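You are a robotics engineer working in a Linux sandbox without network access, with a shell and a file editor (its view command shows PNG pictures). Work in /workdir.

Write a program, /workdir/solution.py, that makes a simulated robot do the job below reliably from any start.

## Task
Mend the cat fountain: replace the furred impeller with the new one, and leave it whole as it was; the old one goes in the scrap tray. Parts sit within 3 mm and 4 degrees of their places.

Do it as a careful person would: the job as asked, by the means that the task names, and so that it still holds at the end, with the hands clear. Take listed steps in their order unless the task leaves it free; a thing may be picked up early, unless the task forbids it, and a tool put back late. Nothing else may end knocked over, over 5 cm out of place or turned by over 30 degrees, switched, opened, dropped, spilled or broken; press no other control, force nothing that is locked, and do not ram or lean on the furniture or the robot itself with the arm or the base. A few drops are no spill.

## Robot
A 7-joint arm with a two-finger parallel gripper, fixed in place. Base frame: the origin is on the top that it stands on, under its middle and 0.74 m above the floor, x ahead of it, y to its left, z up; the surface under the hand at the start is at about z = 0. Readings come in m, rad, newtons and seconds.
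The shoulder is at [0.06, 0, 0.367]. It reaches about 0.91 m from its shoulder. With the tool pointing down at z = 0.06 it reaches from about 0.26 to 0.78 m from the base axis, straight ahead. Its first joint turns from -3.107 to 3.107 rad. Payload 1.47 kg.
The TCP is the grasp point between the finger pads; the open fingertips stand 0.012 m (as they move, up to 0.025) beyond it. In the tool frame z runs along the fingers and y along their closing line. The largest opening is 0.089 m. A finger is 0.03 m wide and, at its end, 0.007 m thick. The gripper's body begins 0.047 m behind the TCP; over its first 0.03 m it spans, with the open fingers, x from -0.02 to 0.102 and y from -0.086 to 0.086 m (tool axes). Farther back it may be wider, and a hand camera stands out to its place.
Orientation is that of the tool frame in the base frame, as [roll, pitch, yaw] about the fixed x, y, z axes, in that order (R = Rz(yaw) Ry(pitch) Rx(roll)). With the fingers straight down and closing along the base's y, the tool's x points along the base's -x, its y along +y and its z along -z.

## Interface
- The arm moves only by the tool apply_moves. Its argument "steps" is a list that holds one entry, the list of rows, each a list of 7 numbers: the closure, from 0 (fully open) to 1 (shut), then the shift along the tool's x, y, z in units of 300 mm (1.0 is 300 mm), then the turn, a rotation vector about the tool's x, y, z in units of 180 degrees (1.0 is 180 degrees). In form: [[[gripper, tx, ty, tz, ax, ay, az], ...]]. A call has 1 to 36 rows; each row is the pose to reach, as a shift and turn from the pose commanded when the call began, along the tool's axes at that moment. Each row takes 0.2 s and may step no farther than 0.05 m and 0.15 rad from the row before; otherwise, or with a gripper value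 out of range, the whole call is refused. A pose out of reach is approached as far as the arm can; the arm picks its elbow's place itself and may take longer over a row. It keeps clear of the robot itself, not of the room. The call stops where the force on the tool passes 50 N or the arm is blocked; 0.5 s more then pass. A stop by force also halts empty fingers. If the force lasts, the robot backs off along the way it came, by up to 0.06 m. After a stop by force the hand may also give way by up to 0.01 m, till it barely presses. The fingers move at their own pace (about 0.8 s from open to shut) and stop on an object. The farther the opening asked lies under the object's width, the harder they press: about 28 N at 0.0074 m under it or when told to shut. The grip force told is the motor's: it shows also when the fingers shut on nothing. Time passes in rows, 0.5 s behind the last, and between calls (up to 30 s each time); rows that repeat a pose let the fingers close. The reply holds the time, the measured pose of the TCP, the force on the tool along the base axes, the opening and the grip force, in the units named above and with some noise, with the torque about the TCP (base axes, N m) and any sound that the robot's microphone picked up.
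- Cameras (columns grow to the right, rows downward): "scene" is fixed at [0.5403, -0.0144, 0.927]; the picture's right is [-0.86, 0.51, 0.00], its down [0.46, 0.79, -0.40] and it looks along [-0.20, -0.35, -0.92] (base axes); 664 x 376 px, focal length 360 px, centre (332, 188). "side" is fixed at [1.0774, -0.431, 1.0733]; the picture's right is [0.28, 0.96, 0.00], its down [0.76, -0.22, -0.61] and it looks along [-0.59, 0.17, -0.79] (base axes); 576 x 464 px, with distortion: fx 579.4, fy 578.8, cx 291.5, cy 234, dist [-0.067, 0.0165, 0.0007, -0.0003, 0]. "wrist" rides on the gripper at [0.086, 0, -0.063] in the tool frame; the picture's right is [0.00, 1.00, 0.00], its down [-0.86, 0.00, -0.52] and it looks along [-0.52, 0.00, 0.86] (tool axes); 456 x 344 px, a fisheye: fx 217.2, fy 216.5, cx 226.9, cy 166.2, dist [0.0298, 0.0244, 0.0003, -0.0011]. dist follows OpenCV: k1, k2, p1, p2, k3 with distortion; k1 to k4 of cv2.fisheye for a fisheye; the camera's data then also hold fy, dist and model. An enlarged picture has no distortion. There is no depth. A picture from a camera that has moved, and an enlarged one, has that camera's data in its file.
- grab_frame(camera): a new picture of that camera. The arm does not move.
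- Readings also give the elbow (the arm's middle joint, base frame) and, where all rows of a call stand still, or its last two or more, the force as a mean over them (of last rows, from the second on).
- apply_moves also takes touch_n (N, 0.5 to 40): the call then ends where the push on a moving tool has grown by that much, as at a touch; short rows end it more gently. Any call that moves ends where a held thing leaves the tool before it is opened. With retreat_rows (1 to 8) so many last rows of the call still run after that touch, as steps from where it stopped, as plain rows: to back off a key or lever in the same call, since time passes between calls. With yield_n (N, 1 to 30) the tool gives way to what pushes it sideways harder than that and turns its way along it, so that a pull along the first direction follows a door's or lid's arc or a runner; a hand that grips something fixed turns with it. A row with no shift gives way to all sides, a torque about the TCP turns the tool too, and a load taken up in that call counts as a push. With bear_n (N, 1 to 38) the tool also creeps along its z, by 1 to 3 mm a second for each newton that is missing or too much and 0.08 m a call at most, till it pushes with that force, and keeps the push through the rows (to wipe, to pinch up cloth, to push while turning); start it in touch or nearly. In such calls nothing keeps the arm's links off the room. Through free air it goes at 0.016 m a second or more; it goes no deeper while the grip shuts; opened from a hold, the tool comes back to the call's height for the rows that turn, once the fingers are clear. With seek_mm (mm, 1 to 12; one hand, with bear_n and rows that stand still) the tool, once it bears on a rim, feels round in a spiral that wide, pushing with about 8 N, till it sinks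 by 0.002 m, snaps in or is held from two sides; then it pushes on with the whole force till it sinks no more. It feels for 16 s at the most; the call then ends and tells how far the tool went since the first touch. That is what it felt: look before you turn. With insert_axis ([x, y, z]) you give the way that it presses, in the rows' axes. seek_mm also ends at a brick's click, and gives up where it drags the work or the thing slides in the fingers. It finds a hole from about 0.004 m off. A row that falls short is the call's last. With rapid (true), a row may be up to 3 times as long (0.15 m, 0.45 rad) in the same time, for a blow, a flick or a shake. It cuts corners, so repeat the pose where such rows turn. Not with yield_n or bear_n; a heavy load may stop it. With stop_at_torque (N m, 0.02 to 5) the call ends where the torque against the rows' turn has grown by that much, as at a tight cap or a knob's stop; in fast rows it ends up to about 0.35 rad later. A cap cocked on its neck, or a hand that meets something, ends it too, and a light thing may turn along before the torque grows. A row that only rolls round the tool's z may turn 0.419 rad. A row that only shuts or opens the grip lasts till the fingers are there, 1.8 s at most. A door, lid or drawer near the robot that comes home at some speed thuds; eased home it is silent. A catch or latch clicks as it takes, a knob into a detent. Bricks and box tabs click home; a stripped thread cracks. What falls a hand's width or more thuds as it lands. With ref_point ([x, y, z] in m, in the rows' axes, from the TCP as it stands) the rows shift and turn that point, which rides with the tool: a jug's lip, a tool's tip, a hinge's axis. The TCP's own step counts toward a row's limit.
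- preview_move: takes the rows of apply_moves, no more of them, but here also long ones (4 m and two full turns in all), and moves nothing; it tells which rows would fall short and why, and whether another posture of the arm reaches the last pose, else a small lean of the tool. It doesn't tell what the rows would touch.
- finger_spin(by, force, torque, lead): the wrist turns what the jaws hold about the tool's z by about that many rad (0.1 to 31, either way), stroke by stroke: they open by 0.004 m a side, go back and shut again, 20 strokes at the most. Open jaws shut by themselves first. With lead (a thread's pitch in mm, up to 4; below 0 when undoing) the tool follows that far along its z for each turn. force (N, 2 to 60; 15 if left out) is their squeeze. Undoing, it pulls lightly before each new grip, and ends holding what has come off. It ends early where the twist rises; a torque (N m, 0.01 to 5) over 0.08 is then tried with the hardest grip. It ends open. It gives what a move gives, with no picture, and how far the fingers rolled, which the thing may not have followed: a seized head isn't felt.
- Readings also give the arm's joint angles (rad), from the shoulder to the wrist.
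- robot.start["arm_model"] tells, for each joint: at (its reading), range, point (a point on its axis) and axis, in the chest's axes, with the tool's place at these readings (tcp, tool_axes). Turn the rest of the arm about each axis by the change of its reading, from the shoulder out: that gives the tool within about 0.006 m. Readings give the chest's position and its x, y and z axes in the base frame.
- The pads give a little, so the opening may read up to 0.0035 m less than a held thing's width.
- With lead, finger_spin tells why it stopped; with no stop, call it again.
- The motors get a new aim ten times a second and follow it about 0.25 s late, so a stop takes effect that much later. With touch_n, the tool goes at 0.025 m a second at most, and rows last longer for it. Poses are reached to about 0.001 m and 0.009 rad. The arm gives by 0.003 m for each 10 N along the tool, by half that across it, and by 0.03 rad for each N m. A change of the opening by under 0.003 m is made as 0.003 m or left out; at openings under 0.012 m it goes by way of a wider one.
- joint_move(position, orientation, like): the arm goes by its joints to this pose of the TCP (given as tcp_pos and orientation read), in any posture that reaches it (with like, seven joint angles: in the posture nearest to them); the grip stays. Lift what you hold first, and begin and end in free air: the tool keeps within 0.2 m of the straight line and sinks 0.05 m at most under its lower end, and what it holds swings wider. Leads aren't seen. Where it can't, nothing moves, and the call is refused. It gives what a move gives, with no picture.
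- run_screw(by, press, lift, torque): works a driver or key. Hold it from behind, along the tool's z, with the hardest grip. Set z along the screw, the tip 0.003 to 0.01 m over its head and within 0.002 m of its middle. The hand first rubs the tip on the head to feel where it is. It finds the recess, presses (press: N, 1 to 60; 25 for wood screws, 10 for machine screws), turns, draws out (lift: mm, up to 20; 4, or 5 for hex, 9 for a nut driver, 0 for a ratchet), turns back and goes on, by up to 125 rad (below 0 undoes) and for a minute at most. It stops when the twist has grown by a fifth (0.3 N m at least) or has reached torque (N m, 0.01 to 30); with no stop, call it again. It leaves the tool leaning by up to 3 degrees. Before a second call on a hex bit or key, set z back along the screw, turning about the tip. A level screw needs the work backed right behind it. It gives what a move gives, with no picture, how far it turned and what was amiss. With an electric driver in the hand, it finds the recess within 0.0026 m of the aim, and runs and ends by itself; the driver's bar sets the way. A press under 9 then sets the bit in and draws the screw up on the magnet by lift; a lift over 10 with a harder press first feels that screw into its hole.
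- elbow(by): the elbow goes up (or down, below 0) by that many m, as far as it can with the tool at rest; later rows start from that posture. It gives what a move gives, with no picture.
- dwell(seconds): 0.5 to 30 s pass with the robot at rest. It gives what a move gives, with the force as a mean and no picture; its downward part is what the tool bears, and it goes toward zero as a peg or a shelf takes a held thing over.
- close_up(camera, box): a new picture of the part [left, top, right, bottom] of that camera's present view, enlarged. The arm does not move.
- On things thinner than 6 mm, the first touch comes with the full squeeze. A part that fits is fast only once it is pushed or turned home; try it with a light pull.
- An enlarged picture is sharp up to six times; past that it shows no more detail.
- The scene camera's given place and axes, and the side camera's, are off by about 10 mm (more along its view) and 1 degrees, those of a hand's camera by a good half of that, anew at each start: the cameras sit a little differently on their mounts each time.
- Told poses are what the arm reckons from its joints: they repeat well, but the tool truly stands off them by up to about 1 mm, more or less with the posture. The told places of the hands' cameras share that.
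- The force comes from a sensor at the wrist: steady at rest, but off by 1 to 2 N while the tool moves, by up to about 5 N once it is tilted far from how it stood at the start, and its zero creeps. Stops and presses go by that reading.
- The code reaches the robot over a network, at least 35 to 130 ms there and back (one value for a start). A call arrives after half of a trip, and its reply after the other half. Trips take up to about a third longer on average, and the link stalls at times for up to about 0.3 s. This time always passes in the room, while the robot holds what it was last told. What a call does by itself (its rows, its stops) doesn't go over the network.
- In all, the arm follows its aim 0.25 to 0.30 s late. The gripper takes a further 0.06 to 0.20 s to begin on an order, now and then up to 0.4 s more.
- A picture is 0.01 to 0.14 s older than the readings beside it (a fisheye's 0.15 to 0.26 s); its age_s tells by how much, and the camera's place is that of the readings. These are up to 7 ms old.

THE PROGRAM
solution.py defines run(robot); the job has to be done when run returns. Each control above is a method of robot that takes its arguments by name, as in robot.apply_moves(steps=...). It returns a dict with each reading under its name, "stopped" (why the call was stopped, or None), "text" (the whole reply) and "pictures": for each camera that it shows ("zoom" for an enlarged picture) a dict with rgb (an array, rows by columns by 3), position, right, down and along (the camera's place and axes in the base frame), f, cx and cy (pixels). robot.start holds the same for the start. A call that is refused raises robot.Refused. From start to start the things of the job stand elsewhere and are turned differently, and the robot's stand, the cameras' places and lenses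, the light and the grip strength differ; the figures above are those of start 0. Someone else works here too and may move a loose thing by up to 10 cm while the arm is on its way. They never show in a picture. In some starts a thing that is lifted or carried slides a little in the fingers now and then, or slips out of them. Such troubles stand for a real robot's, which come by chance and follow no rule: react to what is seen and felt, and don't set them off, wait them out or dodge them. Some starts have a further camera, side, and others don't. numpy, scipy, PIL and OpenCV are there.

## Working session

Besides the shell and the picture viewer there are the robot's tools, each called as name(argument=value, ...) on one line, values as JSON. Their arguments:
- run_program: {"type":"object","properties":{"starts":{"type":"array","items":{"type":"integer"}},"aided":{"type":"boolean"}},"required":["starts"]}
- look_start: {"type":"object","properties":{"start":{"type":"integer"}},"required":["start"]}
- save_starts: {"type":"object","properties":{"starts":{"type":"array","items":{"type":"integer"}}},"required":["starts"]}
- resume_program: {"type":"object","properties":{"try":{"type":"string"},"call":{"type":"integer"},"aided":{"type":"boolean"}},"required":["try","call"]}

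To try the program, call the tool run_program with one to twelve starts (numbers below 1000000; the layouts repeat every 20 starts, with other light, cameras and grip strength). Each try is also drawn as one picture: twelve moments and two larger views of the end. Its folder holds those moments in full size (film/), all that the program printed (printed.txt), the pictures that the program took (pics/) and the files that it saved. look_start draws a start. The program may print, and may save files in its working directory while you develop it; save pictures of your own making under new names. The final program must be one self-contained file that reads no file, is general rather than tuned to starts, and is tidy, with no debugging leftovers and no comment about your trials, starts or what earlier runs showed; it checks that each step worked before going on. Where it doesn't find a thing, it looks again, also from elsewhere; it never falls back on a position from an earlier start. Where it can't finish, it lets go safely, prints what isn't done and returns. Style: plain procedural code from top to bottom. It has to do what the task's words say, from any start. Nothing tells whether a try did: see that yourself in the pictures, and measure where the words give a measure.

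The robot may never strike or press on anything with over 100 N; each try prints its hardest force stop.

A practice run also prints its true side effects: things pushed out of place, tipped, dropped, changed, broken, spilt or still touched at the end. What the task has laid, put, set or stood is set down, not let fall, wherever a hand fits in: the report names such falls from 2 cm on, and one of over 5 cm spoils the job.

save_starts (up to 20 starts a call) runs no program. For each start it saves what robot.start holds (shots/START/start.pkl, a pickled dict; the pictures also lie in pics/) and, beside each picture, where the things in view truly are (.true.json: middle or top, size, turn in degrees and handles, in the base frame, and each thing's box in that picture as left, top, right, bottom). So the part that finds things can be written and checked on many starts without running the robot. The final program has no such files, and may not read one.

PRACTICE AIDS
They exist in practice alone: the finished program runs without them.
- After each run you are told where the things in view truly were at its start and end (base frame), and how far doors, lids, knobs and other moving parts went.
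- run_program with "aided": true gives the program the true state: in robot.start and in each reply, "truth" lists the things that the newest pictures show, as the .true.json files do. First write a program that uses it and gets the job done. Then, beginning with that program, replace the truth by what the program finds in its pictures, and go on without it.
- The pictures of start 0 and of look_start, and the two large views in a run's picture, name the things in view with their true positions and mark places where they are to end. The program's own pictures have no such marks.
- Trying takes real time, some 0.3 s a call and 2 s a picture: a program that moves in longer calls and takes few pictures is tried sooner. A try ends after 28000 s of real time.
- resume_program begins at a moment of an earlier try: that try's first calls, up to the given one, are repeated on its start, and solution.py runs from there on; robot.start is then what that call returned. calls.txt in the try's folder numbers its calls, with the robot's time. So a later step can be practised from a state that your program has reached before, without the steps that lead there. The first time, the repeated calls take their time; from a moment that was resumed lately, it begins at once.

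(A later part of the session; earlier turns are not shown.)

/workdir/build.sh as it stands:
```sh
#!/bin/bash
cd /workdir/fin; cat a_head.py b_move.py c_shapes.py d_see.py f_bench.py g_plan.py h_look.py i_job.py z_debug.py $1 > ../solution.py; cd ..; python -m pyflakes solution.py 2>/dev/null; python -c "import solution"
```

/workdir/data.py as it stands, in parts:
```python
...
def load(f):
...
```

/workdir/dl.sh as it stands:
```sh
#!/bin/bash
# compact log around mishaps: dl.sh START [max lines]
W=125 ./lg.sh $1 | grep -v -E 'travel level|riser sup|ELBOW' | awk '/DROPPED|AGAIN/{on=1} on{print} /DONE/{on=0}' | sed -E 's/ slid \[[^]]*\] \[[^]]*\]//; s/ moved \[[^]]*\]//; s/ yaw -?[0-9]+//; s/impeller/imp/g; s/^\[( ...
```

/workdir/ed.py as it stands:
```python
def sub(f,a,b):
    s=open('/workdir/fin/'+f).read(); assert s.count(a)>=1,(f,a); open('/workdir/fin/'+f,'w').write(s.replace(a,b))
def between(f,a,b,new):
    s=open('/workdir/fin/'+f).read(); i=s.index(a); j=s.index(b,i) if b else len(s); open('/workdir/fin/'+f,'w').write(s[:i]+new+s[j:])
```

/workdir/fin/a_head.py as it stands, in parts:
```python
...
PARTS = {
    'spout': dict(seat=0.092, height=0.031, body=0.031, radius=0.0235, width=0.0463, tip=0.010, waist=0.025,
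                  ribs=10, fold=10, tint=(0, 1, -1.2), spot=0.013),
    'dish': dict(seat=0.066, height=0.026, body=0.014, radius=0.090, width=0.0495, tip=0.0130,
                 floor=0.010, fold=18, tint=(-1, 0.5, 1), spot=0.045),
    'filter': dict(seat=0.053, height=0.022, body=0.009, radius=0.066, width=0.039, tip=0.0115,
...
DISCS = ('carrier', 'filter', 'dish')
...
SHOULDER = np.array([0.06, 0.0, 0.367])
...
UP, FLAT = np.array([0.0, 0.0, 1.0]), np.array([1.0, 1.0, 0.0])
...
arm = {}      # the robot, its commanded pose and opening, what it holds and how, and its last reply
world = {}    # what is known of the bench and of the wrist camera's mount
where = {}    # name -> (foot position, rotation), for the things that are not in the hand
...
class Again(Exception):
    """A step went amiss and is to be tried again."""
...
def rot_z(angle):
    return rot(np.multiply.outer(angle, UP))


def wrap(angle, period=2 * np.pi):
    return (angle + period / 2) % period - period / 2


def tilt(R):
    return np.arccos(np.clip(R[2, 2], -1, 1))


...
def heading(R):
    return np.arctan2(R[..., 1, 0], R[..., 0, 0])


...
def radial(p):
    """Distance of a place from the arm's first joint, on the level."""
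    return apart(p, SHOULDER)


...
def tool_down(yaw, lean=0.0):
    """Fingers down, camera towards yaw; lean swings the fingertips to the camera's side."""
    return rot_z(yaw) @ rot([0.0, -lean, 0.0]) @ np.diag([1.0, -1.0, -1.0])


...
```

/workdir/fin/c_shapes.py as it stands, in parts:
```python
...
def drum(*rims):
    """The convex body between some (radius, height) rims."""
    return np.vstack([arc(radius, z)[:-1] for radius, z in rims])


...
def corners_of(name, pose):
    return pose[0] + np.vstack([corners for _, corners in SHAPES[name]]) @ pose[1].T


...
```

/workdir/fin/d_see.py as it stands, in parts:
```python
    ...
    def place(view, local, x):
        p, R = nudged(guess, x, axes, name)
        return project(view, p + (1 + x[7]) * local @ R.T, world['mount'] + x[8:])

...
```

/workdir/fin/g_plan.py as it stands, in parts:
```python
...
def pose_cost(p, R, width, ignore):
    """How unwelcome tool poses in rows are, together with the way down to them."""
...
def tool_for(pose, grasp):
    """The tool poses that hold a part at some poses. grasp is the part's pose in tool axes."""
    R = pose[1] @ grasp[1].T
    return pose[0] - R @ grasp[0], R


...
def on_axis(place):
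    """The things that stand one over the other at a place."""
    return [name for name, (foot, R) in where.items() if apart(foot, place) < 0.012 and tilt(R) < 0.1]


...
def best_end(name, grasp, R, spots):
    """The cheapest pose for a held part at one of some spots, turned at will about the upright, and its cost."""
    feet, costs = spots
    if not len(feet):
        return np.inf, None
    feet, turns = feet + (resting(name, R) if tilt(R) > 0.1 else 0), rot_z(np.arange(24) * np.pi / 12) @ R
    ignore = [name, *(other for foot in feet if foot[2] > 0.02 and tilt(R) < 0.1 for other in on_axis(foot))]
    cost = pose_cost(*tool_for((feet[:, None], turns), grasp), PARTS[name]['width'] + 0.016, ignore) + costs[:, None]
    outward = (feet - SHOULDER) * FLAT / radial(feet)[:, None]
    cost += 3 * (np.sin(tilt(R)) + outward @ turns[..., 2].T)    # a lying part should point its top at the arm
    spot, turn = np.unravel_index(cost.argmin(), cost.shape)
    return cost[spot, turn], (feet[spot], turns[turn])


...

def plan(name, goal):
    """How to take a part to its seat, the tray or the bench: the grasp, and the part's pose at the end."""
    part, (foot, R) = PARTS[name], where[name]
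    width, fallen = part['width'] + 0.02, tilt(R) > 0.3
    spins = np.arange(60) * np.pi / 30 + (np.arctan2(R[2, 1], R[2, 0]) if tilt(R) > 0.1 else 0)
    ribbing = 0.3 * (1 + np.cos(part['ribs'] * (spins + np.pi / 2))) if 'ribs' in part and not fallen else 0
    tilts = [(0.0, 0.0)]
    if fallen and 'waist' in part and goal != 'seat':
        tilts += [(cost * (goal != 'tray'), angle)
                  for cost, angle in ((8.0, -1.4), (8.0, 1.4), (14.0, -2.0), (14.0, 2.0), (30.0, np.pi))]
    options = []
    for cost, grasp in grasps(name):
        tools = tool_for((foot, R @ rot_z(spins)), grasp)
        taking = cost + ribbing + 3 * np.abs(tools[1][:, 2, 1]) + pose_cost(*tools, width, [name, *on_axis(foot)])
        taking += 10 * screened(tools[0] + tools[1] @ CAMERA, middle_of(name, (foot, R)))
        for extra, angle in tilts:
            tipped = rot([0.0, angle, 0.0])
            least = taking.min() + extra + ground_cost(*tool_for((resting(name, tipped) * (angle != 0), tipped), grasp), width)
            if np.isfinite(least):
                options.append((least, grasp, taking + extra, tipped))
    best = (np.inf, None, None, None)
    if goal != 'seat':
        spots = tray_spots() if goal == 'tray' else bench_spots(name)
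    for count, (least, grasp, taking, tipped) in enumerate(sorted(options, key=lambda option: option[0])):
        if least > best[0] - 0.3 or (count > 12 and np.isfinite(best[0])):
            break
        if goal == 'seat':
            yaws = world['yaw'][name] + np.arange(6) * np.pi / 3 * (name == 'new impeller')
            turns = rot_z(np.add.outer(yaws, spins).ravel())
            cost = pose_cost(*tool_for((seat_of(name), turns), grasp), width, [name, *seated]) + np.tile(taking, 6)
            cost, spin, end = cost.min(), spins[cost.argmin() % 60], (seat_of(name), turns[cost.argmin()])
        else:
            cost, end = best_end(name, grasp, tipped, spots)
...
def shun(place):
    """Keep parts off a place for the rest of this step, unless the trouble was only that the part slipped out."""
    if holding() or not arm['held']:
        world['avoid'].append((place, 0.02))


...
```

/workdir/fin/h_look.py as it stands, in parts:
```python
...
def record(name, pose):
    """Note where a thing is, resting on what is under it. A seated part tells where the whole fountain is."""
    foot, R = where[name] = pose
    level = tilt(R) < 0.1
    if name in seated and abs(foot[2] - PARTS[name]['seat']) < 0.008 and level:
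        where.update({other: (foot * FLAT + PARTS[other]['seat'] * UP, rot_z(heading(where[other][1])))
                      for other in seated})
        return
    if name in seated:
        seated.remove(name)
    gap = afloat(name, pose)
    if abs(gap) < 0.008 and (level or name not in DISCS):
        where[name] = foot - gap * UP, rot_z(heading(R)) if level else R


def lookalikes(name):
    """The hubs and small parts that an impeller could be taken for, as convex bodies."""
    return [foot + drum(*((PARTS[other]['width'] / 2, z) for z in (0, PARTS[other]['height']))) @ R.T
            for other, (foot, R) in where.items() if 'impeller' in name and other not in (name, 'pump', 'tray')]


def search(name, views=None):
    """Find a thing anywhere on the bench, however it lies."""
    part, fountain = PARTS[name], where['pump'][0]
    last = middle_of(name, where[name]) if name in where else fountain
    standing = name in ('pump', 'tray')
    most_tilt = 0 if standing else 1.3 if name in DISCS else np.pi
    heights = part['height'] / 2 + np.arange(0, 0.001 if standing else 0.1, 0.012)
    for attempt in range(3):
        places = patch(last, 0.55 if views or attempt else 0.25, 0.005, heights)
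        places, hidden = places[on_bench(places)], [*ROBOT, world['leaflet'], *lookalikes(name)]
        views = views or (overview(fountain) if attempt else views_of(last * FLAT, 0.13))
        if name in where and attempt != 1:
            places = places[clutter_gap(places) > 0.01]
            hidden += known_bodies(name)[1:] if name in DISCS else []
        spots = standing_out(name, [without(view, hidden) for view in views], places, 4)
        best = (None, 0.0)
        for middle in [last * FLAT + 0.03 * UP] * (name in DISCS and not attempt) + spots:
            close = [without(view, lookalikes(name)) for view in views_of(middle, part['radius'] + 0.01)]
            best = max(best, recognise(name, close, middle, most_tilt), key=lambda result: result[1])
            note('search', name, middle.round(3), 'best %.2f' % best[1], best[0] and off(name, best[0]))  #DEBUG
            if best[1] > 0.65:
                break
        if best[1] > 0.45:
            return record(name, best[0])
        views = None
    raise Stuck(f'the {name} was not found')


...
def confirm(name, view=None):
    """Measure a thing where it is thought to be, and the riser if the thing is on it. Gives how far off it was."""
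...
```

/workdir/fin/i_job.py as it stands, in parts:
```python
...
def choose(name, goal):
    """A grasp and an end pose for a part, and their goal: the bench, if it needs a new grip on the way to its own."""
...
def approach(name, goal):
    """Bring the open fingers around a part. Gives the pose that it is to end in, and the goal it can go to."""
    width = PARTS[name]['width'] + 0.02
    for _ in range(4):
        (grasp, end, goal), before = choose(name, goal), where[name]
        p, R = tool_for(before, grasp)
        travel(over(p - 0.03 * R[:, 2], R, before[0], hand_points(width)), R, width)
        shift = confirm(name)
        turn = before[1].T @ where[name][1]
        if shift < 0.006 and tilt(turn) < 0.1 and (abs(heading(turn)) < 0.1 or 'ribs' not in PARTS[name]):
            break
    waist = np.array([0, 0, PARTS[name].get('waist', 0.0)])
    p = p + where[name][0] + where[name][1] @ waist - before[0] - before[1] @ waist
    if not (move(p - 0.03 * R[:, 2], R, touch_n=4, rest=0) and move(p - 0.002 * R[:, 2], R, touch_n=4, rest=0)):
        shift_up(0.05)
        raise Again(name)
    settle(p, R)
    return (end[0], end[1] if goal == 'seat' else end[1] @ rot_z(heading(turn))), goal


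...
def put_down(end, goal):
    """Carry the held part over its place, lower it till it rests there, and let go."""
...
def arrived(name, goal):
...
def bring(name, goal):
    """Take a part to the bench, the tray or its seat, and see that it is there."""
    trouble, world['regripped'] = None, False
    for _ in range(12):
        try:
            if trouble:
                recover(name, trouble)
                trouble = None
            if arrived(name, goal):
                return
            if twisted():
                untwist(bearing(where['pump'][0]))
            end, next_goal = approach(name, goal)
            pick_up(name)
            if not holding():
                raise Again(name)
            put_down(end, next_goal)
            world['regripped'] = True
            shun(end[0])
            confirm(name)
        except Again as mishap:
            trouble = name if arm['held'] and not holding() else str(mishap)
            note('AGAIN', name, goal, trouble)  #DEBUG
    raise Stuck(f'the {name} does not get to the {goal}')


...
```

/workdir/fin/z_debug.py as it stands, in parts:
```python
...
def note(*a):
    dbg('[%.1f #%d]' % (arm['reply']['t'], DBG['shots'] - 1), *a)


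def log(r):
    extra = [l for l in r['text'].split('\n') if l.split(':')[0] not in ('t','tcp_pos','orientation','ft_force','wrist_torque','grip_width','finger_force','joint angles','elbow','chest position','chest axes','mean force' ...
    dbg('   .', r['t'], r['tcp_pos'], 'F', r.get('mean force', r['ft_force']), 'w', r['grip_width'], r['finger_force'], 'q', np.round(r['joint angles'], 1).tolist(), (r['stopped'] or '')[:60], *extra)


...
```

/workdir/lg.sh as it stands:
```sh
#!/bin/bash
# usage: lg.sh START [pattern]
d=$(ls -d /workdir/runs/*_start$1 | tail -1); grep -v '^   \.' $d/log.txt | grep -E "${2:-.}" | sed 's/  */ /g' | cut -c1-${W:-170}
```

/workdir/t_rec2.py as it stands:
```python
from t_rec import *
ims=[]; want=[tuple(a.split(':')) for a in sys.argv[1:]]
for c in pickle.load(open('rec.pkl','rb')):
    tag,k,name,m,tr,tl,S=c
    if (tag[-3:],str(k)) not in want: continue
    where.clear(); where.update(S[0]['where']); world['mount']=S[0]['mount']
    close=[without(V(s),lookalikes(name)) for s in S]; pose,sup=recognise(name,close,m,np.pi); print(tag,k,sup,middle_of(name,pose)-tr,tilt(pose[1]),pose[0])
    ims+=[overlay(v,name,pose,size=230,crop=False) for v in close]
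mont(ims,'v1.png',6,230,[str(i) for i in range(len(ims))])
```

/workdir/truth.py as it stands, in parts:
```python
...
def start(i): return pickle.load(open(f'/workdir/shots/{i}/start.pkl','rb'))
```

run_program(starts=[220,221,222,223,224,225,226,227,228,229], aided=true)

```text
start 220: the program ran to its end; ended at 641 s after 407 calls; force stops 0; side effects: none; picture: runs/023_start220/film.png
truly, at the start (base frame, m): fountain basin middle [0.496, -0.318, 0.036], turned 74.0 degrees; new impeller middle [0.636, -0.213, 0.014], turned 44.0 degrees; drinking dish middle [0.496, -0.318, 0.079], turned 74.0 degrees; flower spout middle [0.496, -0.318, 0.108], turned 74.0 degrees; scrap tray inside top [0.226, -0.113, 0.004], turned -45.0 degrees; jade cutting middle [0.41, -0.043, 0.094], turned -27.0 degrees; scrap tray middle [0.226, -0.113, 0.011], turned 135.0 degrees
truly, at the end (base frame, m): fountain basin middle [0.499, -0.319, 0.036], turned 74.0 degrees; new impeller middle [0.498, -0.319, 0.028], turned 14.0 degrees; drinking dish middle [0.498, -0.319, 0.079], turned 74.0 degrees; flower spout middle [0.499, -0.32, 0.108], turned 74.0 degrees; furred impeller middle [0.226, -0.112, 0.018], turned 151.0 degrees; scrap tray inside top [0.226, -0.113, 0.004], turned -45.0 degrees; cat fountain leaflet middle [0.297, -0.47, 0.133], turned 132.0 degrees
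t 641 {'AGAIN': 2, 'PUSH': 1, 'search': 8}

start 221: the program ran to its end; ended at 588 s after 385 calls; force stops 0; side effects: none; picture: runs/023_start221/film.png
truly, at the start (base frame, m): fountain basin middle [0.462, -0.353, 0.036], turned 130.0 degrees; new impeller middle [0.581, -0.535, 0.014], turned 120.0 degrees; drinking dish middle [0.462, -0.353, 0.079], turned 130.0 degrees; flower spout middle [0.462, -0.353, 0.108], turned 130.0 degrees; scrap tray inside top [0.191, -0.219, 0.004], turned -45.0 degrees; jade cutting middle [0.375, -0.149, 0.094], turned -27.0 degrees; scrap tray middle [0.191, -0.219, 0.011], turned 135.0 degrees
truly, at the end (base frame, m): fountain basin middle [0.462, -0.353, 0.036], turned 130.0 degrees; new impeller middle [0.462, -0.353, 0.028], turned -170.0 degrees; drinking dish middle [0.463, -0.353, 0.079], turned 130.0 degrees; flower spout middle [0.462, -0.353, 0.108], turned 130.0 degrees; furred impeller middle [0.192, -0.217, 0.018], turned -94.0 degrees; scrap tray inside top [0.191, -0.219, 0.004], turned -45.0 degrees; jade cutting middle [0.373, -0.151, 0.094], turned -24.0 degrees
t 588 {'AGAIN': 2, 'PUSH': 1, 'search': 6}

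start 222: the program ran to its end; ended at 364 s after 222 calls; force stops 0; side effects: none; picture: runs/023_start222/film.png
truly, at the start (base frame, m): fountain basin middle [0.173, -0.491, 0.036], turned 59.0 degrees; new impeller middle [0.204, -0.655, 0.014], turned -109.0 degrees; drinking dish middle [0.173, -0.491, 0.079], turned 59.0 degrees; flower spout middle [0.173, -0.491, 0.108], turned 59.0 degrees; scrap tray inside top [0.08, -0.19, 0.004], turned -90.0 degrees; cat fountain leaflet middle [-0.121, -0.576, 0.133], turned 96.0 degrees
truly, at the end (base frame, m): fountain basin middle [0.173, -0.491, 0.036], turned 59.0 degrees; new impeller middle [0.15, -0.594, 0.011], turned -89.0 degrees; filter carrier middle [0.312, -0.613, 0.037], turned 63.0 degrees; drinking dish middle [0.112, -0.733, 0.013], turned 47.0 degrees; flower spout middle [0.072, -0.613, 0.016], turned 20.0 degrees; pump cover middle [0.033, -0.452, 0.045], turned 78.0 degrees; furred impeller middle [0.08, -0.201, 0.018], turned 30.0 degrees; scrap tray inside top [0.08, -0.19, 0.004], turned -90.0 degrees; cat fountain leaflet middle [-0.121, -0.576, 0.133], turned 96.0 degrees
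Stopped: there is no way to move the new impeller. Not done: new impeller to the seat, cover to the seat, carrier to the seat, filter to the seat, dish to the seat, spout to the seat
t 364 {'AGAIN': 2, 'search': 4}

start 223: the program ran to its end; ended at 534 s after 361 calls; force stops 0; side effects: none; picture: runs/023_start223/film.png
truly, at the start (base frame, m): fountain basin middle [0.485, -0.378, 0.036], turned -172.0 degrees; new impeller middle [0.58, -0.578, 0.014], turned -168.0 degrees; drinking dish middle [0.485, -0.378, 0.079], turned -172.0 degrees; flower spout middle [0.485, -0.378, 0.108], turned -172.0 degrees; scrap tray inside top [0.191, -0.148, 0.004], turned -45.0 degrees; cat fountain leaflet middle [0.206, -0.455, 0.133], turned 137.0 degrees; cedar ring middle [0.021, -0.262, 0.008], turned -136.0 degrees; scrap tray middle [0.191, -0.148, 0.011], turned 135.0 degrees; jade cutting middle [0.375, -0.078, 0.094], turned -27.0 degrees
truly, at the end (base frame, m): fountain basin middle [0.485, -0.377, 0.036], turned -172.0 degrees; new impeller middle [0.485, -0.377, 0.028], turned -113.0 degrees; drinking dish middle [0.485, -0.377, 0.079], turned 148.0 degrees; flower spout middle [0.485, -0.378, 0.108], turned -173.0 degrees; furred impeller middle [0.191, -0.148, 0.018], turned -165.0 degrees; scrap tray inside top [0.191, -0.148, 0.004], turned -45.0 degrees; cat fountain leaflet middle [0.206, -0.455, 0.133], turned 137.0 degrees
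t 534 {'AGAIN': 2, 'PUSH': 1, 'SEEK': 1, 'search': 4}

start 224: the program ran to its end; ended at 676 s after 408 calls; force stops 0; side effects: none; picture: runs/023_start224/film.png
truly, at the start (base frame, m): fountain basin middle [0.428, 0.099, 0.036], turned 13.0 degrees; new impeller middle [0.307, -0.094, 0.014], turned -26.0 degrees; drinking dish middle [0.428, 0.099, 0.079], turned 13.0 degrees; flower spout middle [0.428, 0.099, 0.108], turned 13.0 degrees; scrap tray inside top [0.76, 0.12, 0.004], turned 180.0 degrees; cat fountain leaflet middle [0.448, 0.36, 0.133], turned -9.0 degrees
truly, at the end (base frame, m): fountain basin middle [0.427, 0.098, 0.036], turned 13.0 degrees; new impeller middle [0.428, 0.098, 0.028], turned 12.0 degrees; drinking dish middle [0.428, 0.098, 0.079], turned 13.0 degrees; flower spout middle [0.428, 0.098, 0.108], turned 13.0 degrees; furred impeller middle [0.758, 0.121, 0.018], turned -1.0 degrees; scrap tray inside top [0.783, 0.121, 0.004], turned 178.0 degrees; cat fountain leaflet middle [0.448, 0.36, 0.133], turned -9.0 degrees
t 676 {'AGAIN': 3, 'search': 6}

start 225: the program ran to its end; ended at 856 s after 465 calls; force stops 0; side effects: none; picture: runs/023_start225/film.png
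truly, at the start (base frame, m): fountain basin middle [0.175, -0.526, 0.036], turned 40.0 degrees; new impeller middle [0.258, -0.734, 0.014], turned 120.0 degrees; drinking dish middle [0.175, -0.526, 0.079], turned 40.0 degrees; flower spout middle [0.175, -0.526, 0.108], turned 40.0 degrees; scrap tray inside top [0.08, -0.19, 0.004], turned -90.0 degrees; jade cutting middle [0.26, -0.27, 0.094], turned -73.0 degrees
truly, at the end (base frame, m): fountain basin middle [0.173, -0.509, 0.036], turned 39.0 degrees; new impeller middle [0.213, -0.653, 0.01], turned -158.0 degrees; filter carrier middle [0.014, -0.426, 0.037], turned 28.0 degrees; drinking dish middle [0.075, -0.706, 0.013], turned 28.0 degrees; flower spout middle [0.296, -0.627, 0.016], turned 51.0 degrees; pump cover middle [0.015, -0.566, 0.045], turned 29.0 degrees; furred impeller middle [0.08, -0.188, 0.018], turned 30.0 degrees; scrap tray inside top [0.08, -0.19, 0.004], turned -90.0 degrees
Stopped: the new impeller does not get to the seat. Not done: new impeller to the seat, cover to the seat, carrier to the seat, filter to the seat, dish to the seat, spout to the seat
t 856 {'AGAIN': 12, 'left the tool': 1, 'search': 24}

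start 226: the program ran to its end; ended at 673 s after 425 calls; force stops 0; side effects: none; picture: runs/023_start226/film.png
truly, at the start (base frame, m): fountain basin middle [0.443, -0.317, 0.036], turned 147.0 degrees; new impeller middle [0.613, -0.142, 0.014], turned 110.0 degrees; drinking dish middle [0.443, -0.317, 0.079], turned 147.0 degrees; flower spout middle [0.443, -0.317, 0.108], turned 147.0 degrees; scrap tray inside top [0.191, -0.078, 0.004], turned -45.0 degrees; cat fountain leaflet middle [0.267, -0.481, 0.133], turned 133.0 degrees; cedar ring middle [0.021, -0.191, 0.008], turned -136.0 degrees
truly, at the end (base frame, m): fountain basin middle [0.444, -0.317, 0.036], turned 147.0 degrees; new impeller middle [0.444, -0.316, 0.028], turned 147.0 degrees; drinking dish middle [0.443, -0.316, 0.079], turned 148.0 degrees; flower spout middle [0.443, -0.316, 0.108], turned -32.0 degrees; furred impeller middle [0.197, -0.084, 0.018], turned 134.0 degrees; scrap tray inside top [0.191, -0.078, 0.004], turned -45.0 degrees; cat fountain leaflet middle [0.267, -0.481, 0.133], turned 133.0 degrees
t 673 {'AGAIN': 3, 'PUSH': 2, 'search': 6}

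start 227: the program ran to its end; ended at 618 s after 405 calls; force stops 0; side effects: none; picture: runs/023_start227/film.png
truly, at the start (base frame, m): fountain basin middle [0.363, 0.381, 0.036], turned -146.0 degrees; new impeller middle [0.414, 0.701, 0.014], turned -163.0 degrees; drinking dish middle [0.363, 0.381, 0.079], turned -146.0 degrees; flower spout middle [0.363, 0.381, 0.108], turned -146.0 degrees; scrap tray inside top [0.184, 0.156, 0.004], turned 45.0 degrees; jade cutting middle [0.114, 0.339, 0.094], turned 62.0 degrees; scrap tray middle [0.184, 0.156, 0.011], turned -135.0 degrees
truly, at the end (base frame, m): fountain basin middle [0.363, 0.381, 0.036], turned -146.0 degrees; new impeller middle [0.363, 0.381, 0.028], turned -85.0 degrees; drinking dish middle [0.363, 0.381, 0.079], turned 174.0 degrees; flower spout middle [0.363, 0.381, 0.108], turned -146.0 degrees; furred impeller middle [0.199, 0.171, 0.018], turned -137.0 degrees; scrap tray inside top [0.184, 0.156, 0.004], turned 45.0 degrees; jade cutting middle [0.114, 0.339, 0.094], turned 62.0 degrees
t 618 {'AGAIN': 3, 'PUSH': 2, 'left the tool': 1, 'search': 8}

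start 228: the program ran to its end; ended at 610 s after 398 calls; force stops 0; side effects: none; picture: runs/023_start228/film.png
truly, at the start (base frame, m): fountain basin middle [0.121, -0.569, 0.036], turned 70.0 degrees; new impeller middle [0.333, -0.626, 0.014], turned -17.0 degrees; drinking dish middle [0.121, -0.569, 0.079], turned 70.0 degrees; flower spout middle [0.121, -0.569, 0.108], turned 70.0 degrees; scrap tray inside top [0.08, -0.19, 0.004], turned -90.0 degrees; jade cutting middle [0.26, -0.27, 0.094], turned -73.0 degrees; cat fountain leaflet middle [-0.141, -0.5, 0.133], turned 80.0 degrees
truly, at the end (base frame, m): fountain basin middle [0.118, -0.562, 0.036], turned 70.0 degrees; new impeller middle [0.118, -0.562, 0.028], turned -169.0 degrees; drinking dish middle [0.119, -0.562, 0.079], turned 69.0 degrees; flower spout middle [0.118, -0.561, 0.108], turned 71.0 degrees; furred impeller middle [0.08, -0.187, 0.018], turned 90.0 degrees; scrap tray inside top [0.08, -0.19, 0.004], turned -90.0 degrees; cat fountain leaflet middle [-0.141, -0.5, 0.133], turned 80.0 degrees
t 610 {'AGAIN': 2, 'PUSH': 1, 'SEEK': 1, 'search': 4}

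start 229: the program ran to its end; ended at 567 s after 369 calls; force stops 0; side effects: none; picture: runs/023_start229/film.png
truly, at the start (base frame, m): fountain basin middle [0.363, -0.611, 0.036], turned 154.0 degrees; new impeller middle [0.377, -0.339, 0.014], turned -35.0 degrees; drinking dish middle [0.363, -0.611, 0.079], turned 154.0 degrees; flower spout middle [0.363, -0.611, 0.108], turned 154.0 degrees; scrap tray inside top [0.085, -0.325, 0.004], turned -45.0 degrees; jade cutting middle [0.269, -0.255, 0.094], turned -27.0 degrees
truly, at the end (base frame, m): fountain basin middle [0.363, -0.611, 0.036], turned 154.0 degrees; new impeller middle [0.364, -0.611, 0.028], turned -144.0 degrees; drinking dish middle [0.363, -0.611, 0.079], turned 154.0 degrees; flower spout middle [0.364, -0.611, 0.108], turned 155.0 degrees; furred impeller middle [0.086, -0.324, 0.018], turned 105.0 degrees; scrap tray inside top [0.085, -0.325, 0.004], turned -45.0 degrees; cat fountain leaflet middle [0.113, -0.711, 0.133], turned 140.0 degrees; jade cutting middle [0.269, -0.255, 0.094], turned -27.0 degrees
t 567 {'AGAIN': 2, 'PUSH': 1, 'search': 4}
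```

```bash
cd /workdir && for s in 225 227; do grep -B2 -A1 'left the tool' runs/023_start$s/log.txt | cut -c1-110; done; echo; ./dl.sh 225 100 | grep -A100 'DROPPED new' | head -24 | cut -c1-110; echo; ./dl.sh 224 100 | grep -E 'DROP|AGAIN|tray' | cut -c1-110;  echo; ./dl.sh 226 100 | grep -E 'DROP|AGAIN' | cut -c1-110; python t_bas.py 222 'new impeller' seat
```

```text
[160.7 #25] riser sup 0.74 [0.1 0.6 0. ] ERR [-0.9 2.4 -0.5] yaw 0 tilt 0/0
   . 162.0 [0.1741, -0.5241, 0.0887] F [0.16, 0.12, 0.0] w 0.0401 27.9 q [-1.1, 0.6, -0.2, 2.0, 0.3, 0.6, -0.2
   . 163.3 [0.1732, -0.5237, 0.1333] F [0.2, 0.3, -0.2] w 0.0272 0.0 q [-1.1, 0.5, -0.3, 2.0, 0.2, 0.7, -0.2] 
   . 164.6 [0.1732, -0.5238, 0.1332] F [0.31, 0.11, -0.21] w 0.0473 0.0 q [-1.1, 0.5, -0.3, 2.0, 0.2, 0.7, -0.
[121.0 #21] travel level 0.168 short 0.000
   . 121.8 [0.3613, 0.3812, 0.167] F [0.0, -0.2, -1.1] w 0.0492 28.3 q [1.2, 0.3, -0.3, 2.2, 0.2, 0.7, -0.2] 
   . 123.3 [0.3312, 0.5367, 0.1684] F [0.2, 0.2, -0.4] w 0.0379 0.1 q [1.3, 0.6, -0.3, 1.6, 0.2, 0.9, -0.0] st
   . 124.9 [0.3312, 0.5367, 0.1881] F [0.2, 0.0, -0.2] w 0.0379 0.0 q [1.3, 0.6, -0.3, 1.6, 0.2, 0.9, -0.0] 

[338 #48] DROPPED new imp [ 0.253 -0.728 0.058] lift 
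[338 #48] AGAIN new imp seat new imp
[350 #52] search new imp [ 0.29 -0.718 0.014] best 0.77 ERR [-2.2 1.3 1.1] tilt 90/90
[350 #52] plan new imp bench cost 16.27 lean 1.57 [ 0.214 -0.665 0.008] tilt 1.4
[365 #53] confirm new imp sup 0.93 ERR [-1.3 1.3 0.7] tilt 91/90
[371 #54] confirm new imp sup 0.93 ERR [-0.9 1.0 0.6] tilt 91/90
[380 #55] in hand new imp sup 0.80 ERR [-0.9 0.6 0.9] tilt 80/77
[384 #55] SET new imp bench 0.0012
[389 #56] confirm new imp sup 0.90 ERR [-0.9 0.9 0.7] tilt 77/75
[389 #56] plan new imp seat cost 19.66 lean 0.52 [ 0.173 -0.524 0.014] tilt 0.0
[392 #57] confirm new imp sup 0.89 ERR [-1.3 1.8 0.0] tilt 77/75
[395 #57] AGAIN new imp seat new imp
[409 #61] search new imp [ 0.212 -0.646 0.014] best 0.64 ERR [-1.1 0.4 0.8] tilt 81/75
[420 #63] search new imp [ 0.212 -0.651 0.05 ] best 0.71 ERR [-1.0 1.2 2.0] tilt 83/75
[420 #63] plan new imp seat cost 27.77 lean 0.52 [ 0.173 -0.524 0.014] tilt 0.0
[430 #63] AGAIN new imp seat the arm did not get through
[452 #67] search new imp [ 0.207 -0.652 0.026] best 0.67 ERR [-0.1 0.9 3.9] tilt 81/75
[452 #67] plan new imp seat cost 34.18 lean 0.65 [ 0.173 -0.524 0.014] tilt 0.0
[462 #68] confirm new imp sup 0.78 ERR [-1.2 1.5 0.5] tilt 84/75
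[462 #68] plan new imp seat cost 34.46 lean 0.65 [ 0.173 -0.524 0.014] tilt 0.0
[469 #68] AGAIN new imp seat the arm did not get through
[492 #72] search new imp [ 0.207 -0.651 0.026] best 0.67 ERR [-0.9 0.5 1.9] tilt 81/75
[492 #72] plan new imp seat cost 28.55 lean 0.52 [ 0.173 -0.524 0.014] tilt 0.0
[503 #72] AGAIN new imp seat the arm did not get through

[212 #28] DROPPED carrier [0.457 0.101 0.159] carry 
[214 #28] AGAIN carrier bench carrier
[335 #46] AGAIN old imp tray tray
[392 #51] search tray [0.782 0.122 0.011] best 0.83 ERR [-1.0 -1.3 0.3] tilt 0/0
[392 #51] plan old imp tray cost 3.05 lean 0.00 [0.758 0.12 0.004] tilt 0.0
[423 #54] confirm tray sup 0.85 ERR [-2.0 -1.0 0.1] tilt 0/0
[428 #54] SET old imp tray 0.0006
[431 #55] DONE old imp tray ERR [-0.8 -0.9 -0.5] tilt 0/0
[487 #61] DROPPED cover [0.087 0.34 0.081] lift back
[492 #61] AGAIN cover seat cover

[103 #17] DROPPED spout [ 0.459 -0.342 0.165] carry 
[106 #17] AGAIN spout bench spout
[173 #25] AGAIN spout bench the arm did not get through
[526 #65] DROPPED carrier [ 0.477 -0.309 0.164] carry back
[528 #65] AGAIN carrier seat carrier
{'name': 'new impeller', 'centre': [0.15, -0.594, 0.011], 'size': [0.022, 0.022, 0.027], 'yaw': -89.0, 'tilt': 90, 'foot_top_z': [-0.001, 0.023]} [-0.02201978 -0.10605323  0.011     ]
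0.708568274974823 [ 0.16403442 -0.59238846  0.01149266] 1.6068921068915802 0.0
False
1.7 -0.0041 0.0011 True
1.7 -0.0041 0.0011 True
2.23 -0.0042 0.0009 True
2.23 -0.0042 0.0009 True
2.36 -0.0043 0.0011 True
120 [[-0.04720086 -0.22986265  0.        ]
 [-0.06720086 -0.30986265  0.        ]
 [ 0.17279914 -0.60986265  0.        ]] [1.53441646 1.53645776 1.5382237 ] []
[0.7, 0.5, 0.4, 0.4, 1.1, 1.6, 1.3, 0.9, 0.7, 0.5, 0.5]
[inf, inf, inf, inf, inf, inf, inf, inf, inf, inf, inf]
```

```bash
cd /workdir && python - <<'E'
from ed import *
between('g_plan.py',"    outward = (feet - SHOULDER) * FLAT / radial(feet)[:, None]","    spot, turn = np.unravel_index","""    if 0.3 < tilt(R) < 2.5:    # a lying part is to be gripped again, from the side of its top
        again = rot_z(np.arctan2(-turns[:, 1, 2], -turns[:, 0, 2])) @ tool_down(0.0, 0.8)
        cost += np.minimum(pose_cost(feet[:, None] * FLAT + 0.03 * UP - 0.015 * again[..., 2], again, width, ignore), 8)
""")
sub('g_plan.py',"""    cost = pose_cost(*tool_for((feet[:, None], turns), grasp), PARTS[name]['width'] + 0.016, ignore) + costs[:, None]
""","""    width = PARTS[name]['width'] + 0.016
    cost = pose_cost(*tool_for((feet[:, None], turns), grasp), width, ignore) + costs[:, None]
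""")
sub('g_plan.py',"def plan(name, goal):",'''def opening_for(name):
    """The opening with which the fingers go around a part; a fallen one may lie in a tight place."""
    return PARTS[name]['width'] + (0.01 if tilt(where[name][1]) > 0.8 else 0.02)


def plan(name, goal):''')
sub('g_plan.py',"width, fallen = part['width'] + 0.02, tilt(R) > 0.3","width, fallen = opening_for(name), tilt(R) > 0.3")
sub('g_plan.py',"    best = (np.inf, None, None, None)\n","    best = (15.0 if goal == 'seat' else np.inf, None, None, None)\n")
sub('g_plan.py',"(count > 12 and np.isfinite(best[0]))","(count > 12 and best[1])")
sub('i_job.py',"""    width = PARTS[name]['width'] + 0.02
    for _ in range(4):""","""    width = opening_for(name)
    for _ in range(4):""")
E
./build.sh && time FALL=1 python t_plan.py $(python -c "
import pickle; print(*list(pickle.load(open('maps.pkl','rb')))[-14:])") | cut -c1-200; grep -h 'plan .* seat' runs/02[0-3]*/log.txt | sed -E 's/.*plan (.*) seat cost ([0-9.]+).*/\2 \1/' | sort -rn | head -20 | tr '\n' ';'
```

```text
104 37s spout>b far0.39 | cover>b far0.52
105 41s new im>s L0.3
103 37s new im>s L0.3
107 40s new im>s L0.4
106 42s old im>t L0.3
109 33s cover>b far0.38
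110 37s dish>b far0.42 | filter>b far0.42 | carrie>b far0.42
114 36s filter>b far0.38
cover bench lie out {'b0': 11, 'b1b0': 3}
cover seat lie out {'b0s0': 12, 'b1s0': 2}
new impeller seat inv basin {'b2b1s0': 3}
new impeller seat inv out {'b2b1s0': 10, 'b2b1b0s0': 1}
new impeller seat lie basin {'X': 1, 'b0s0': 1, 'b1s0': 1}
new impeller seat lie out {'b0s0': 5, 'b1s0': 4, 'X': 2}
old impeller tray inv basin {'t3': 2}
old impeller tray inv out {'t3': 12}
old impeller tray lie basin {'t0': 1, 'X': 1, 't1': 1}
old impeller tray lie out {'t2': 3, 't1': 2, 't0': 5, 'X': 1}
spout bench inv out {'b2b0': 5, 'b1b0': 9}
spout bench lie out {'b0': 11, 'b1b0': 3}
spout seat inv out {'b1s0': 12, 'b1b0s0': 1, 'b2b0s0': 1}
spout seat lie out {'X': 1, 'b0s0': 12, 's0': 1}
37.25 new impeller;36.90 new impeller;34.50 new impeller;34.46 new impeller;34.18 new impeller;33.98 new impeller;33.97 new impeller;32.85 new impeller;28.55 new impeller;28.33 new impeller;27.81 new impeller;27.77 new impeller;23.55 new impeller;20.29 new impeller;19.66 new impeller;15.32 new impeller;7.74 new impeller;6.90 dish;6.59 dish;6.23 new impeller;
real	5m8.032s
user	8m51.771s
sys	0m1.478s
```

```bash
cd /workdir && cat > t_fin.py <<'E'
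import glob,sys,pickle,numpy as np
rows={}
for d in sorted(glob.glob('runs/0*_start*')):
    if int(d[5:8])<int(sys.argv[1]): continue
    try: L=open(d+'/log.txt').read()
    except: continue
    if 'DONE spout seat' not in L: continue
    S=[]
    with open(d+'/shots.pkl','rb') as h:
        while True:
            try: s=pickle.load(h); S.append((s['truth'],s['seen']))
            except EOFError: break
    for n in ('new impeller','cover','carrier','filter','dish','spout'):
        T=[t for t,seen in S if n in seen and 'basin' in seen][-1]
        o=(np.array(T[n]['centre'])-T['basin']['centre'])*1000
        rows.setdefault(n,[]).append((np.hypot(*o[:2]),o[2],T[n].get('tilt',0),d[5:]))
for n,r in rows.items():
    a=np.array([x[:3] for x in r]); print(n,len(r),'xy mean %.1f max %.1f'%(a[:,0].mean(),a[:,0].max()),'z',a[:,1].min().round(),a[:,1].max().round(),'tilt',a[:,2].max(),[(x[3],round(x[0],1)) for x in r if x[0]>2.1])
E
python t_fin.py 20
```

```text
new impeller 29 xy mean 0.5 max 1.4 z -8.0 -8.0 tilt 0.0 []
cover 29 xy mean 0.0 max 0.0 z 28.0 28.0 tilt 0.0 []
carrier 29 xy mean 0.9 max 1.4 z 29.0 29.0 tilt 0.0 []
filter 29 xy mean 0.9 max 2.0 z 28.0 28.0 tilt 0.0 []
dish 29 xy mean 0.8 max 1.4 z 43.0 43.0 tilt 0.0 []
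spout 29 xy mean 0.7 max 1.4 z 72.0 72.0 tilt 0.0 []
```

```bash
cd /workdir && python - <<'E'
from ed import *
between('h_look.py',"def lookalikes(name):","def search(",'''def distractions(name):
    """Convex bodies to mask in a search: parts that lean on a flat one, or whatever an impeller could be taken for."""
    others = {other: pose for other, pose in where.items() if other not in (name, 'pump', 'tray')}
    if name in DISCS:
        return [corners_of(other, pose) for other, pose in others.items() if tilt(pose[1]) > 0.1]
    return [foot + drum(*((PARTS[other]['width'] / 2, z) for z in (0, PARTS[other]['height']))) @ R.T
            for other, (foot, R) in others.items() if 'impeller' in name]


''')
sub('h_look.py','lookalikes(','distractions(')
sub('h_look.py',"""    foot, R = where[name] = pose
    level = tilt(R) < 0.1
""","""    foot, R = pose
    if name in where:    # of the turns that look alike, take the one nearest to the last
        turn, fold = heading(R.T @ where[name][1]), PARTS[name]['fold']
        R = R @ rot_z(turn - (wrap(turn, 2 * np.pi / fold) if fold else 0))
    where[name], level = (foot, R), tilt(R) < 0.1
""")
sub('i_job.py',"""            put_down(end, next_goal)
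            world['regripped'] = True
            shun(end[0])
            confirm(name)
""","""            pile = on_axis(end[0]) if next_goal == 'bench' else []
            put_down(end, next_goal)
            world['regripped'] = True
            shun(end[0])
            confirm(name)
            if pile and not arrived(name, 'bench'):
                raise Again(max(pile, key=lambda below: where[below][0][2]))
""")
E
sed -i 's/lookalikes/distractions/' t_rec.py t_rec2.py
cat > fin/zz_moved.py <<'E'


_pick_up = pick_up
FAULT = {}


def approach(name, goal, _approach=approach):
    """Debug: the base of a pile is not where it is thought to be."""
    if goal == 'bench' and name in ('filter', 'carrier') and not FAULT:
        rng = np.random.default_rng(int(arm['robot'].start['pictures']['wrist']['rgb'][::9, ::9].sum()))
        end = choose(name, goal)[1]; pile = on_axis(end[0])
        if pile and (name == 'carrier' or rng.uniform() < .6):
            keep = dict(where)
            for _ in range(50):
                d = rot_z(rng.uniform(0, 7)) @ [rng.uniform(.03, .09), 0, 0]
                where.update({n: (keep[n][0] + d, keep[n][1]) for n in pile})
                try:
                    if on_axis(choose(name, goal)[1][0]) == pile: break
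                except Stuck: pass
            FAULT['d'] = d; note('DROPPED (base moved)', name, pile, d.round(3))
    return _approach(name, goal)
E
./build.sh zz_moved.py
```

```text
(no output)
```

run_program(starts=[236,232,230,238], aided=true)

```text
start 236: the program ran to its end; ended at 593 s after 328 calls; force stops 0; side effects: cf filter on the floor; picture: runs/024_start236/film.png
truly, at the start (base frame, m): fountain basin middle [0.417, -0.438, 0.036], turned 136.0 degrees; new impeller middle [0.436, -0.596, 0.014], turned 157.0 degrees; drinking dish middle [0.417, -0.438, 0.079], turned 136.0 degrees; flower spout middle [0.417, -0.438, 0.108], turned 136.0 degrees; scrap tray inside top [0.085, -0.325, 0.004], turned -45.0 degrees; jade cutting middle [0.269, -0.255, 0.094], turned -27.0 degrees; scrap tray middle [0.085, -0.325, 0.011], turned 135.0 degrees; cedar ring middle [-0.085, -0.438, 0.008], turned -136.0 degrees; cat fountain leaflet middle [0.228, -0.72, 0.133], turned 115.0 degrees
truly, at the end (base frame, m): 
Stopped: there is no way to move the filter. Not done: filter to the bench, carrier to the bench, cover to the bench, old impeller to the tray, new impeller to the seat, cover to the seat, carrier to the seat, filter to the seat, dish to the seat, spout to the seat
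t 592 {'AGAIN': 5, 'search': 19}

start 232: the program ran to its end; ended at 605 s after 398 calls; force stops 0; side effects: none; picture: runs/024_start232/film.png
truly, at the start (base frame, m): fountain basin middle [0.325, -0.539, 0.036], turned 166.0 degrees; new impeller middle [0.49, -0.592, 0.014], turned -176.0 degrees; drinking dish middle [0.325, -0.539, 0.079], turned 166.0 degrees; flower spout middle [0.325, -0.539, 0.108], turned 166.0 degrees; scrap tray inside top [0.085, -0.325, 0.004], turned -45.0 degrees; jade cutting middle [0.269, -0.255, 0.094], turned -27.0 degrees; scrap tray middle [0.085, -0.325, 0.011], turned 135.0 degrees; cedar ring middle [-0.085, -0.438, 0.008], turned -136.0 degrees
truly, at the end (base frame, m): fountain basin middle [0.326, -0.538, 0.036], turned 166.0 degrees; new impeller middle [0.327, -0.538, 0.028], turned -73.0 degrees; drinking dish middle [0.326, -0.539, 0.079], turned 165.0 degrees; flower spout middle [0.326, -0.538, 0.108], turned 168.0 degrees; furred impeller middle [0.086, -0.324, 0.018], turned 105.0 degrees; scrap tray inside top [0.085, -0.325, 0.004], turned -45.0 degrees; jade cutting middle [0.269, -0.255, 0.094], turned -27.0 degrees
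t 605 {'AGAIN': 3, 'PUSH': 2, 'SEEK': 1, 'search': 5}

start 230: the program ran to its end; ended at 676 s after 392 calls; force stops 0; side effects: none; picture: runs/024_start230/film.png
truly, at the start (base frame, m): fountain basin middle [0.588, -0.251, 0.036], turned 114.0 degrees; new impeller middle [0.691, -0.357, 0.014], turned -129.0 degrees; drinking dish middle [0.588, -0.251, 0.079], turned 114.0 degrees; flower spout middle [0.588, -0.251, 0.108], turned 114.0 degrees; scrap tray inside top [0.297, -0.113, 0.004], turned -45.0 degrees; cat fountain leaflet middle [0.439, -0.454, 0.133], turned 132.0 degrees; scrap tray middle [0.297, -0.113, 0.011], turned 135.0 degrees; cedar ring middle [0.127, -0.226, 0.008], turned -136.0 degrees; jade cutting middle [0.481, -0.043, 0.094], turned -27.0 degrees
truly, at the end (base frame, m): fountain basin middle [0.587, -0.251, 0.036], turned 114.0 degrees; new impeller middle [0.587, -0.252, 0.028], turned -66.0 degrees; filter carrier middle [0.267, 0.209, 0.023], turned 131.0 degrees; carbon filter middle [0.353, 0.096, 0.043], turned 160.0 degrees; drinking dish middle [0.349, 0.086, 0.013], turned 153.0 degrees; flower spout middle [0.629, -0.392, 0.016], turned 66.0 degrees; pump cover middle [0.587, -0.251, 0.064], turned 115.0 degrees; furred impeller middle [0.293, -0.119, 0.018], turned 156.0 degrees; scrap tray inside top [0.294, -0.118, 0.004], turned -41.0 degrees
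Stopped: the carrier does not get to the seat. Not done: carrier to the seat, filter to the seat, dish to the seat, spout to the seat
t 676 {'AGAIN': 14, 'search': 15}

start 238: the program ran to its end; ended at 505 s after 268 calls; force stops 0; side effects: none; picture: runs/024_start238/film.png
truly, at the start (base frame, m): fountain basin middle [0.424, -0.294, 0.036], turned 136.0 degrees; new impeller middle [0.243, -0.257, 0.014], turned -158.0 degrees; drinking dish middle [0.424, -0.294, 0.079], turned 136.0 degrees; flower spout middle [0.424, -0.294, 0.108], turned 136.0 degrees; scrap tray inside top [0.085, -0.184, 0.004], turned -45.0 degrees; cat fountain leaflet middle [0.236, -0.495, 0.133], turned 126.0 degrees; jade cutting middle [0.269, -0.113, 0.094], turned -27.0 degrees
truly, at the end (base frame, m): fountain basin middle [0.424, -0.294, 0.036], turned 136.0 degrees; new impeller middle [0.243, -0.257, 0.014], turned -158.0 degrees; filter carrier middle [0.569, -0.454, 0.036], turned 131.0 degrees; carbon filter middle [0.524, -0.616, 0.019], turned 44.0 degrees; drinking dish middle [0.524, -0.476, 0.013], turned 131.0 degrees; flower spout middle [0.565, -0.336, 0.016], turned 132.0 degrees; pump cover middle [0.424, -0.294, 0.064], turned 136.0 degrees; scrap tray inside top [0.085, -0.184, 0.004], turned -45.0 degrees; cat fountain leaflet middle [0.236, -0.495, 0.133], turned 126.0 degrees
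Stopped: the carrier was not found. Not done: carrier to the bench, cover to the bench, old impeller to the tray, new impeller to the seat, cover to the seat, carrier to the seat, filter to the seat, dish to the seat, spout to the seat
t 505 {'AGAIN': 2, 'search': 19}
```

```bash
cd /workdir && for s in 236 230 238; do echo "== $s"; ./dl.sh $s 100 | grep -v 'in hand' | cut -c1-115 | awk '!/search/{n=0} /search/{n++} n<4' | head -26; done
```

```text
== 236
[140 #23] DROPPED (base moved) filter ['dish'] [-0.01 0.086 0. ]
[140 #23] plan filter bench cost 2.36 lean 0.00 [ 0.586 -0.433 0.026] tilt 0.0
[143 #24] confirm filter sup 0.92 ERR [-1.5 -0.2 -0.0] tilt 0/0
[151 #25] confirm filter sup 0.85 ERR [-1.3 -0.3 0.1] tilt 0/0
[168 #26] SET filter bench -0.0028
[171 #27] confirm filter sup 0.16 ERR [0.9 -5.3 13.9] tilt 0/12
[171 #27] AGAIN filter bench filter
[184 #31] search filter [ 0.586 -0.432 0.03 ] best 0.82 ERR [-0.9 -0.5 -1.3] tilt 13/12
[184 #31] plan filter bench cost 4.98 lean 0.30 [ 0.537 -0.598 0. ] tilt 0.0
[194 #32] confirm filter sup 0.86 ERR [-1.8 0.4 -1.0] tilt 12/12
[200 #33] confirm filter sup 0.84 ERR [-1.4 0.3 -0.4] tilt 12/12
[216 #34] SET filter bench 0.0131
[222 #35] SET filter bench 0.0130
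[225 #36] confirm filter sup 0.25 ERR [-0.1 0.8 -11.9] tilt 0/10
[225 #36] AGAIN filter bench filter
[238 #40] search filter [ 0.536 -0.598 0.03 ] best 0.92 ERR [-1.9 0.1 0.3] tilt 11/10
[238 #40] plan filter bench cost 4.97 lean 0.30 [ 0.586 -0.433 0.026] tilt 0.0
[243 #41] confirm filter sup 0.88 ERR [-1.9 0.2 -0.7] tilt 10/10
[249 #42] confirm filter sup 0.90 ERR [-1.7 -0.0 -1.0] tilt 10/10
[263 #43] SET filter bench -0.0037
[267 #44] confirm filter sup 0.23 ERR [-0.7 -3.2 14.0] tilt 0/13
[267 #44] AGAIN filter bench filter
[280 #48] search filter [ 0.586 -0.432 0.03 ] best 0.82 ERR [-0.3 -0.7 -0.6] tilt 13/13
[280 #48] plan filter bench cost 4.99 lean 0.30 [ 0.537 -0.598 0. ] tilt 0.0
[289 #49] confirm filter sup 0.85 ERR [-1.4 0.6 -1.0] tilt 13/13
[293 #50] confirm filter sup 0.83 ERR [-0.7 0.6 -0.4] tilt 13/13
== 230
[189 #27] DROPPED (base moved) carrier ['dish', 'filter'] [-0.01 -0.064 0. ]
[189 #27] plan carrier bench cost 2.57 lean 0.00 [0.339 0.023 0.048] tilt 0.0
[203 #28] confirm carrier sup 0.93 ERR [-1.1 -1.6 0.0] tilt 0/0
[209 #29] confirm carrier sup 0.94 ERR [-1.1 -1.6 0.1] tilt 0/0
[234 #30] SET carrier bench 0.0008
[237 #31] confirm carrier sup 0.13 ERR [5.1 18.8 22.9] tilt 0/19
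[237 #31] AGAIN carrier bench carrier
[251 #35] search carrier [0.339 0.024 0.03 ] best 0.97 ERR [-0.2 -1.4 -0.8] tilt 19/19
[251 #35] plan carrier bench cost 9.67 lean 0.30 [0.268 0.207 0. ] tilt 0.0
[259 #36] confirm carrier sup 0.97 ERR [0.0 -1.8 0.2] tilt 19/19
[262 #37] confirm carrier sup 0.97 ERR [-0.0 -2.1 0.4] tilt 19/19
[284 #38] SET carrier bench 0.0097
[290 #39] SET carrier bench 0.0122
[293 #40] confirm carrier sup 0.34 ERR [0.4 -3.4 -7.8] tilt 0/6
[293 #40] AGAIN carrier bench carrier
[306 #44] search carrier [0.269 0.207 0.03 ] best 0.98 ERR [0.2 -0.9 -0.7] tilt 6/6
[306 #44] DONE carrier bench ERR [1.0 -2.1 -8.0] tilt 0/6
[480 #62] AGAIN carrier seat carrier
[492 #66] search carrier [0.268 0.207 0.03 ] best 0.98 ERR [0.1 -0.7 -1.1] tilt 5/6
[492 #66] plan carrier seat cost 1.36 lean 0.20 [ 0.587 -0.254 0.05 ] tilt 0.0
[497 #67] confirm carrier sup 0.33 ERR [-0.3 -2.8 -7.7] tilt 0/6
[497 #67] AGAIN carrier seat carrier
[509 #71] search carrier [0.268 0.207 0.03 ] best 0.98 ERR [-0.0 -1.0 -1.3] tilt 6/6
[509 #71] plan carrier seat cost 1.36 lean 0.20 [ 0.587 -0.254 0.05 ] tilt 0.0
[514 #72] confirm carrier sup 0.31 ERR [0.0 -3.2 -7.8] tilt 0/6
[514 #72] AGAIN carrier seat carrier
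== 238
[186 #29] DROPPED (base moved) filter ['dish'] [0.044 0.023 0. ]
[186 #29] plan filter bench cost 2.40 lean 0.00 [ 0.568 -0.453 0.026] tilt 0.0
[190 #30] confirm filter sup 0.92 ERR [-0.9 -1.2 -0.0] tilt 0/0
[195 #31] confirm filter sup 0.81 ERR [-0.7 -0.4 0.2] tilt 0/0
[212 #32] SET filter bench -0.0001
[215 #33] confirm filter sup 0.25 ERR [-0.0 -0.9 5.1] tilt 1/11
[215 #33] AGAIN filter bench filter
[228 #37] search filter [ 0.569 -0.454 0.03 ] best 0.83 ERR [-0.4 -2.1 -0.9] tilt 12/11
[228 #37] plan filter bench cost 6.00 lean 0.30 [ 0.524 -0.616 0. ] tilt 0.0
[234 #38] confirm filter sup 0.90 ERR [-1.2 -1.6 -0.5] tilt 10/11
[238 #39] confirm filter sup 0.90 ERR [-1.1 -1.1 -0.3] tilt 10/11
[251 #40] SET filter bench 0.0102
[258 #41] SET filter bench 0.0097
[261 #42] confirm filter sup 0.52 ERR [-1.4 1.9 -7.7] tilt 1/7
[261 #42] DONE filter bench ERR [-1.4 2.0 -8.0] tilt 0/7
[295 #46] AGAIN carrier bench carrier
[308 #50] search carrier [ 0.568 -0.454 0.03 ] best 0.37 ERR [-4.5 -5.9 29.2] tilt 11/11
[320 #52] search carrier [ 0.513 -0.529 0.027] best 0.37 ERR [-4.5 -5.9 29.2] tilt 11/11
[333 #54] search carrier [ 0.493 -0.484 0.111] best 0.37 ERR [-4.5 -5.9 29.2] tilt 11/11
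```

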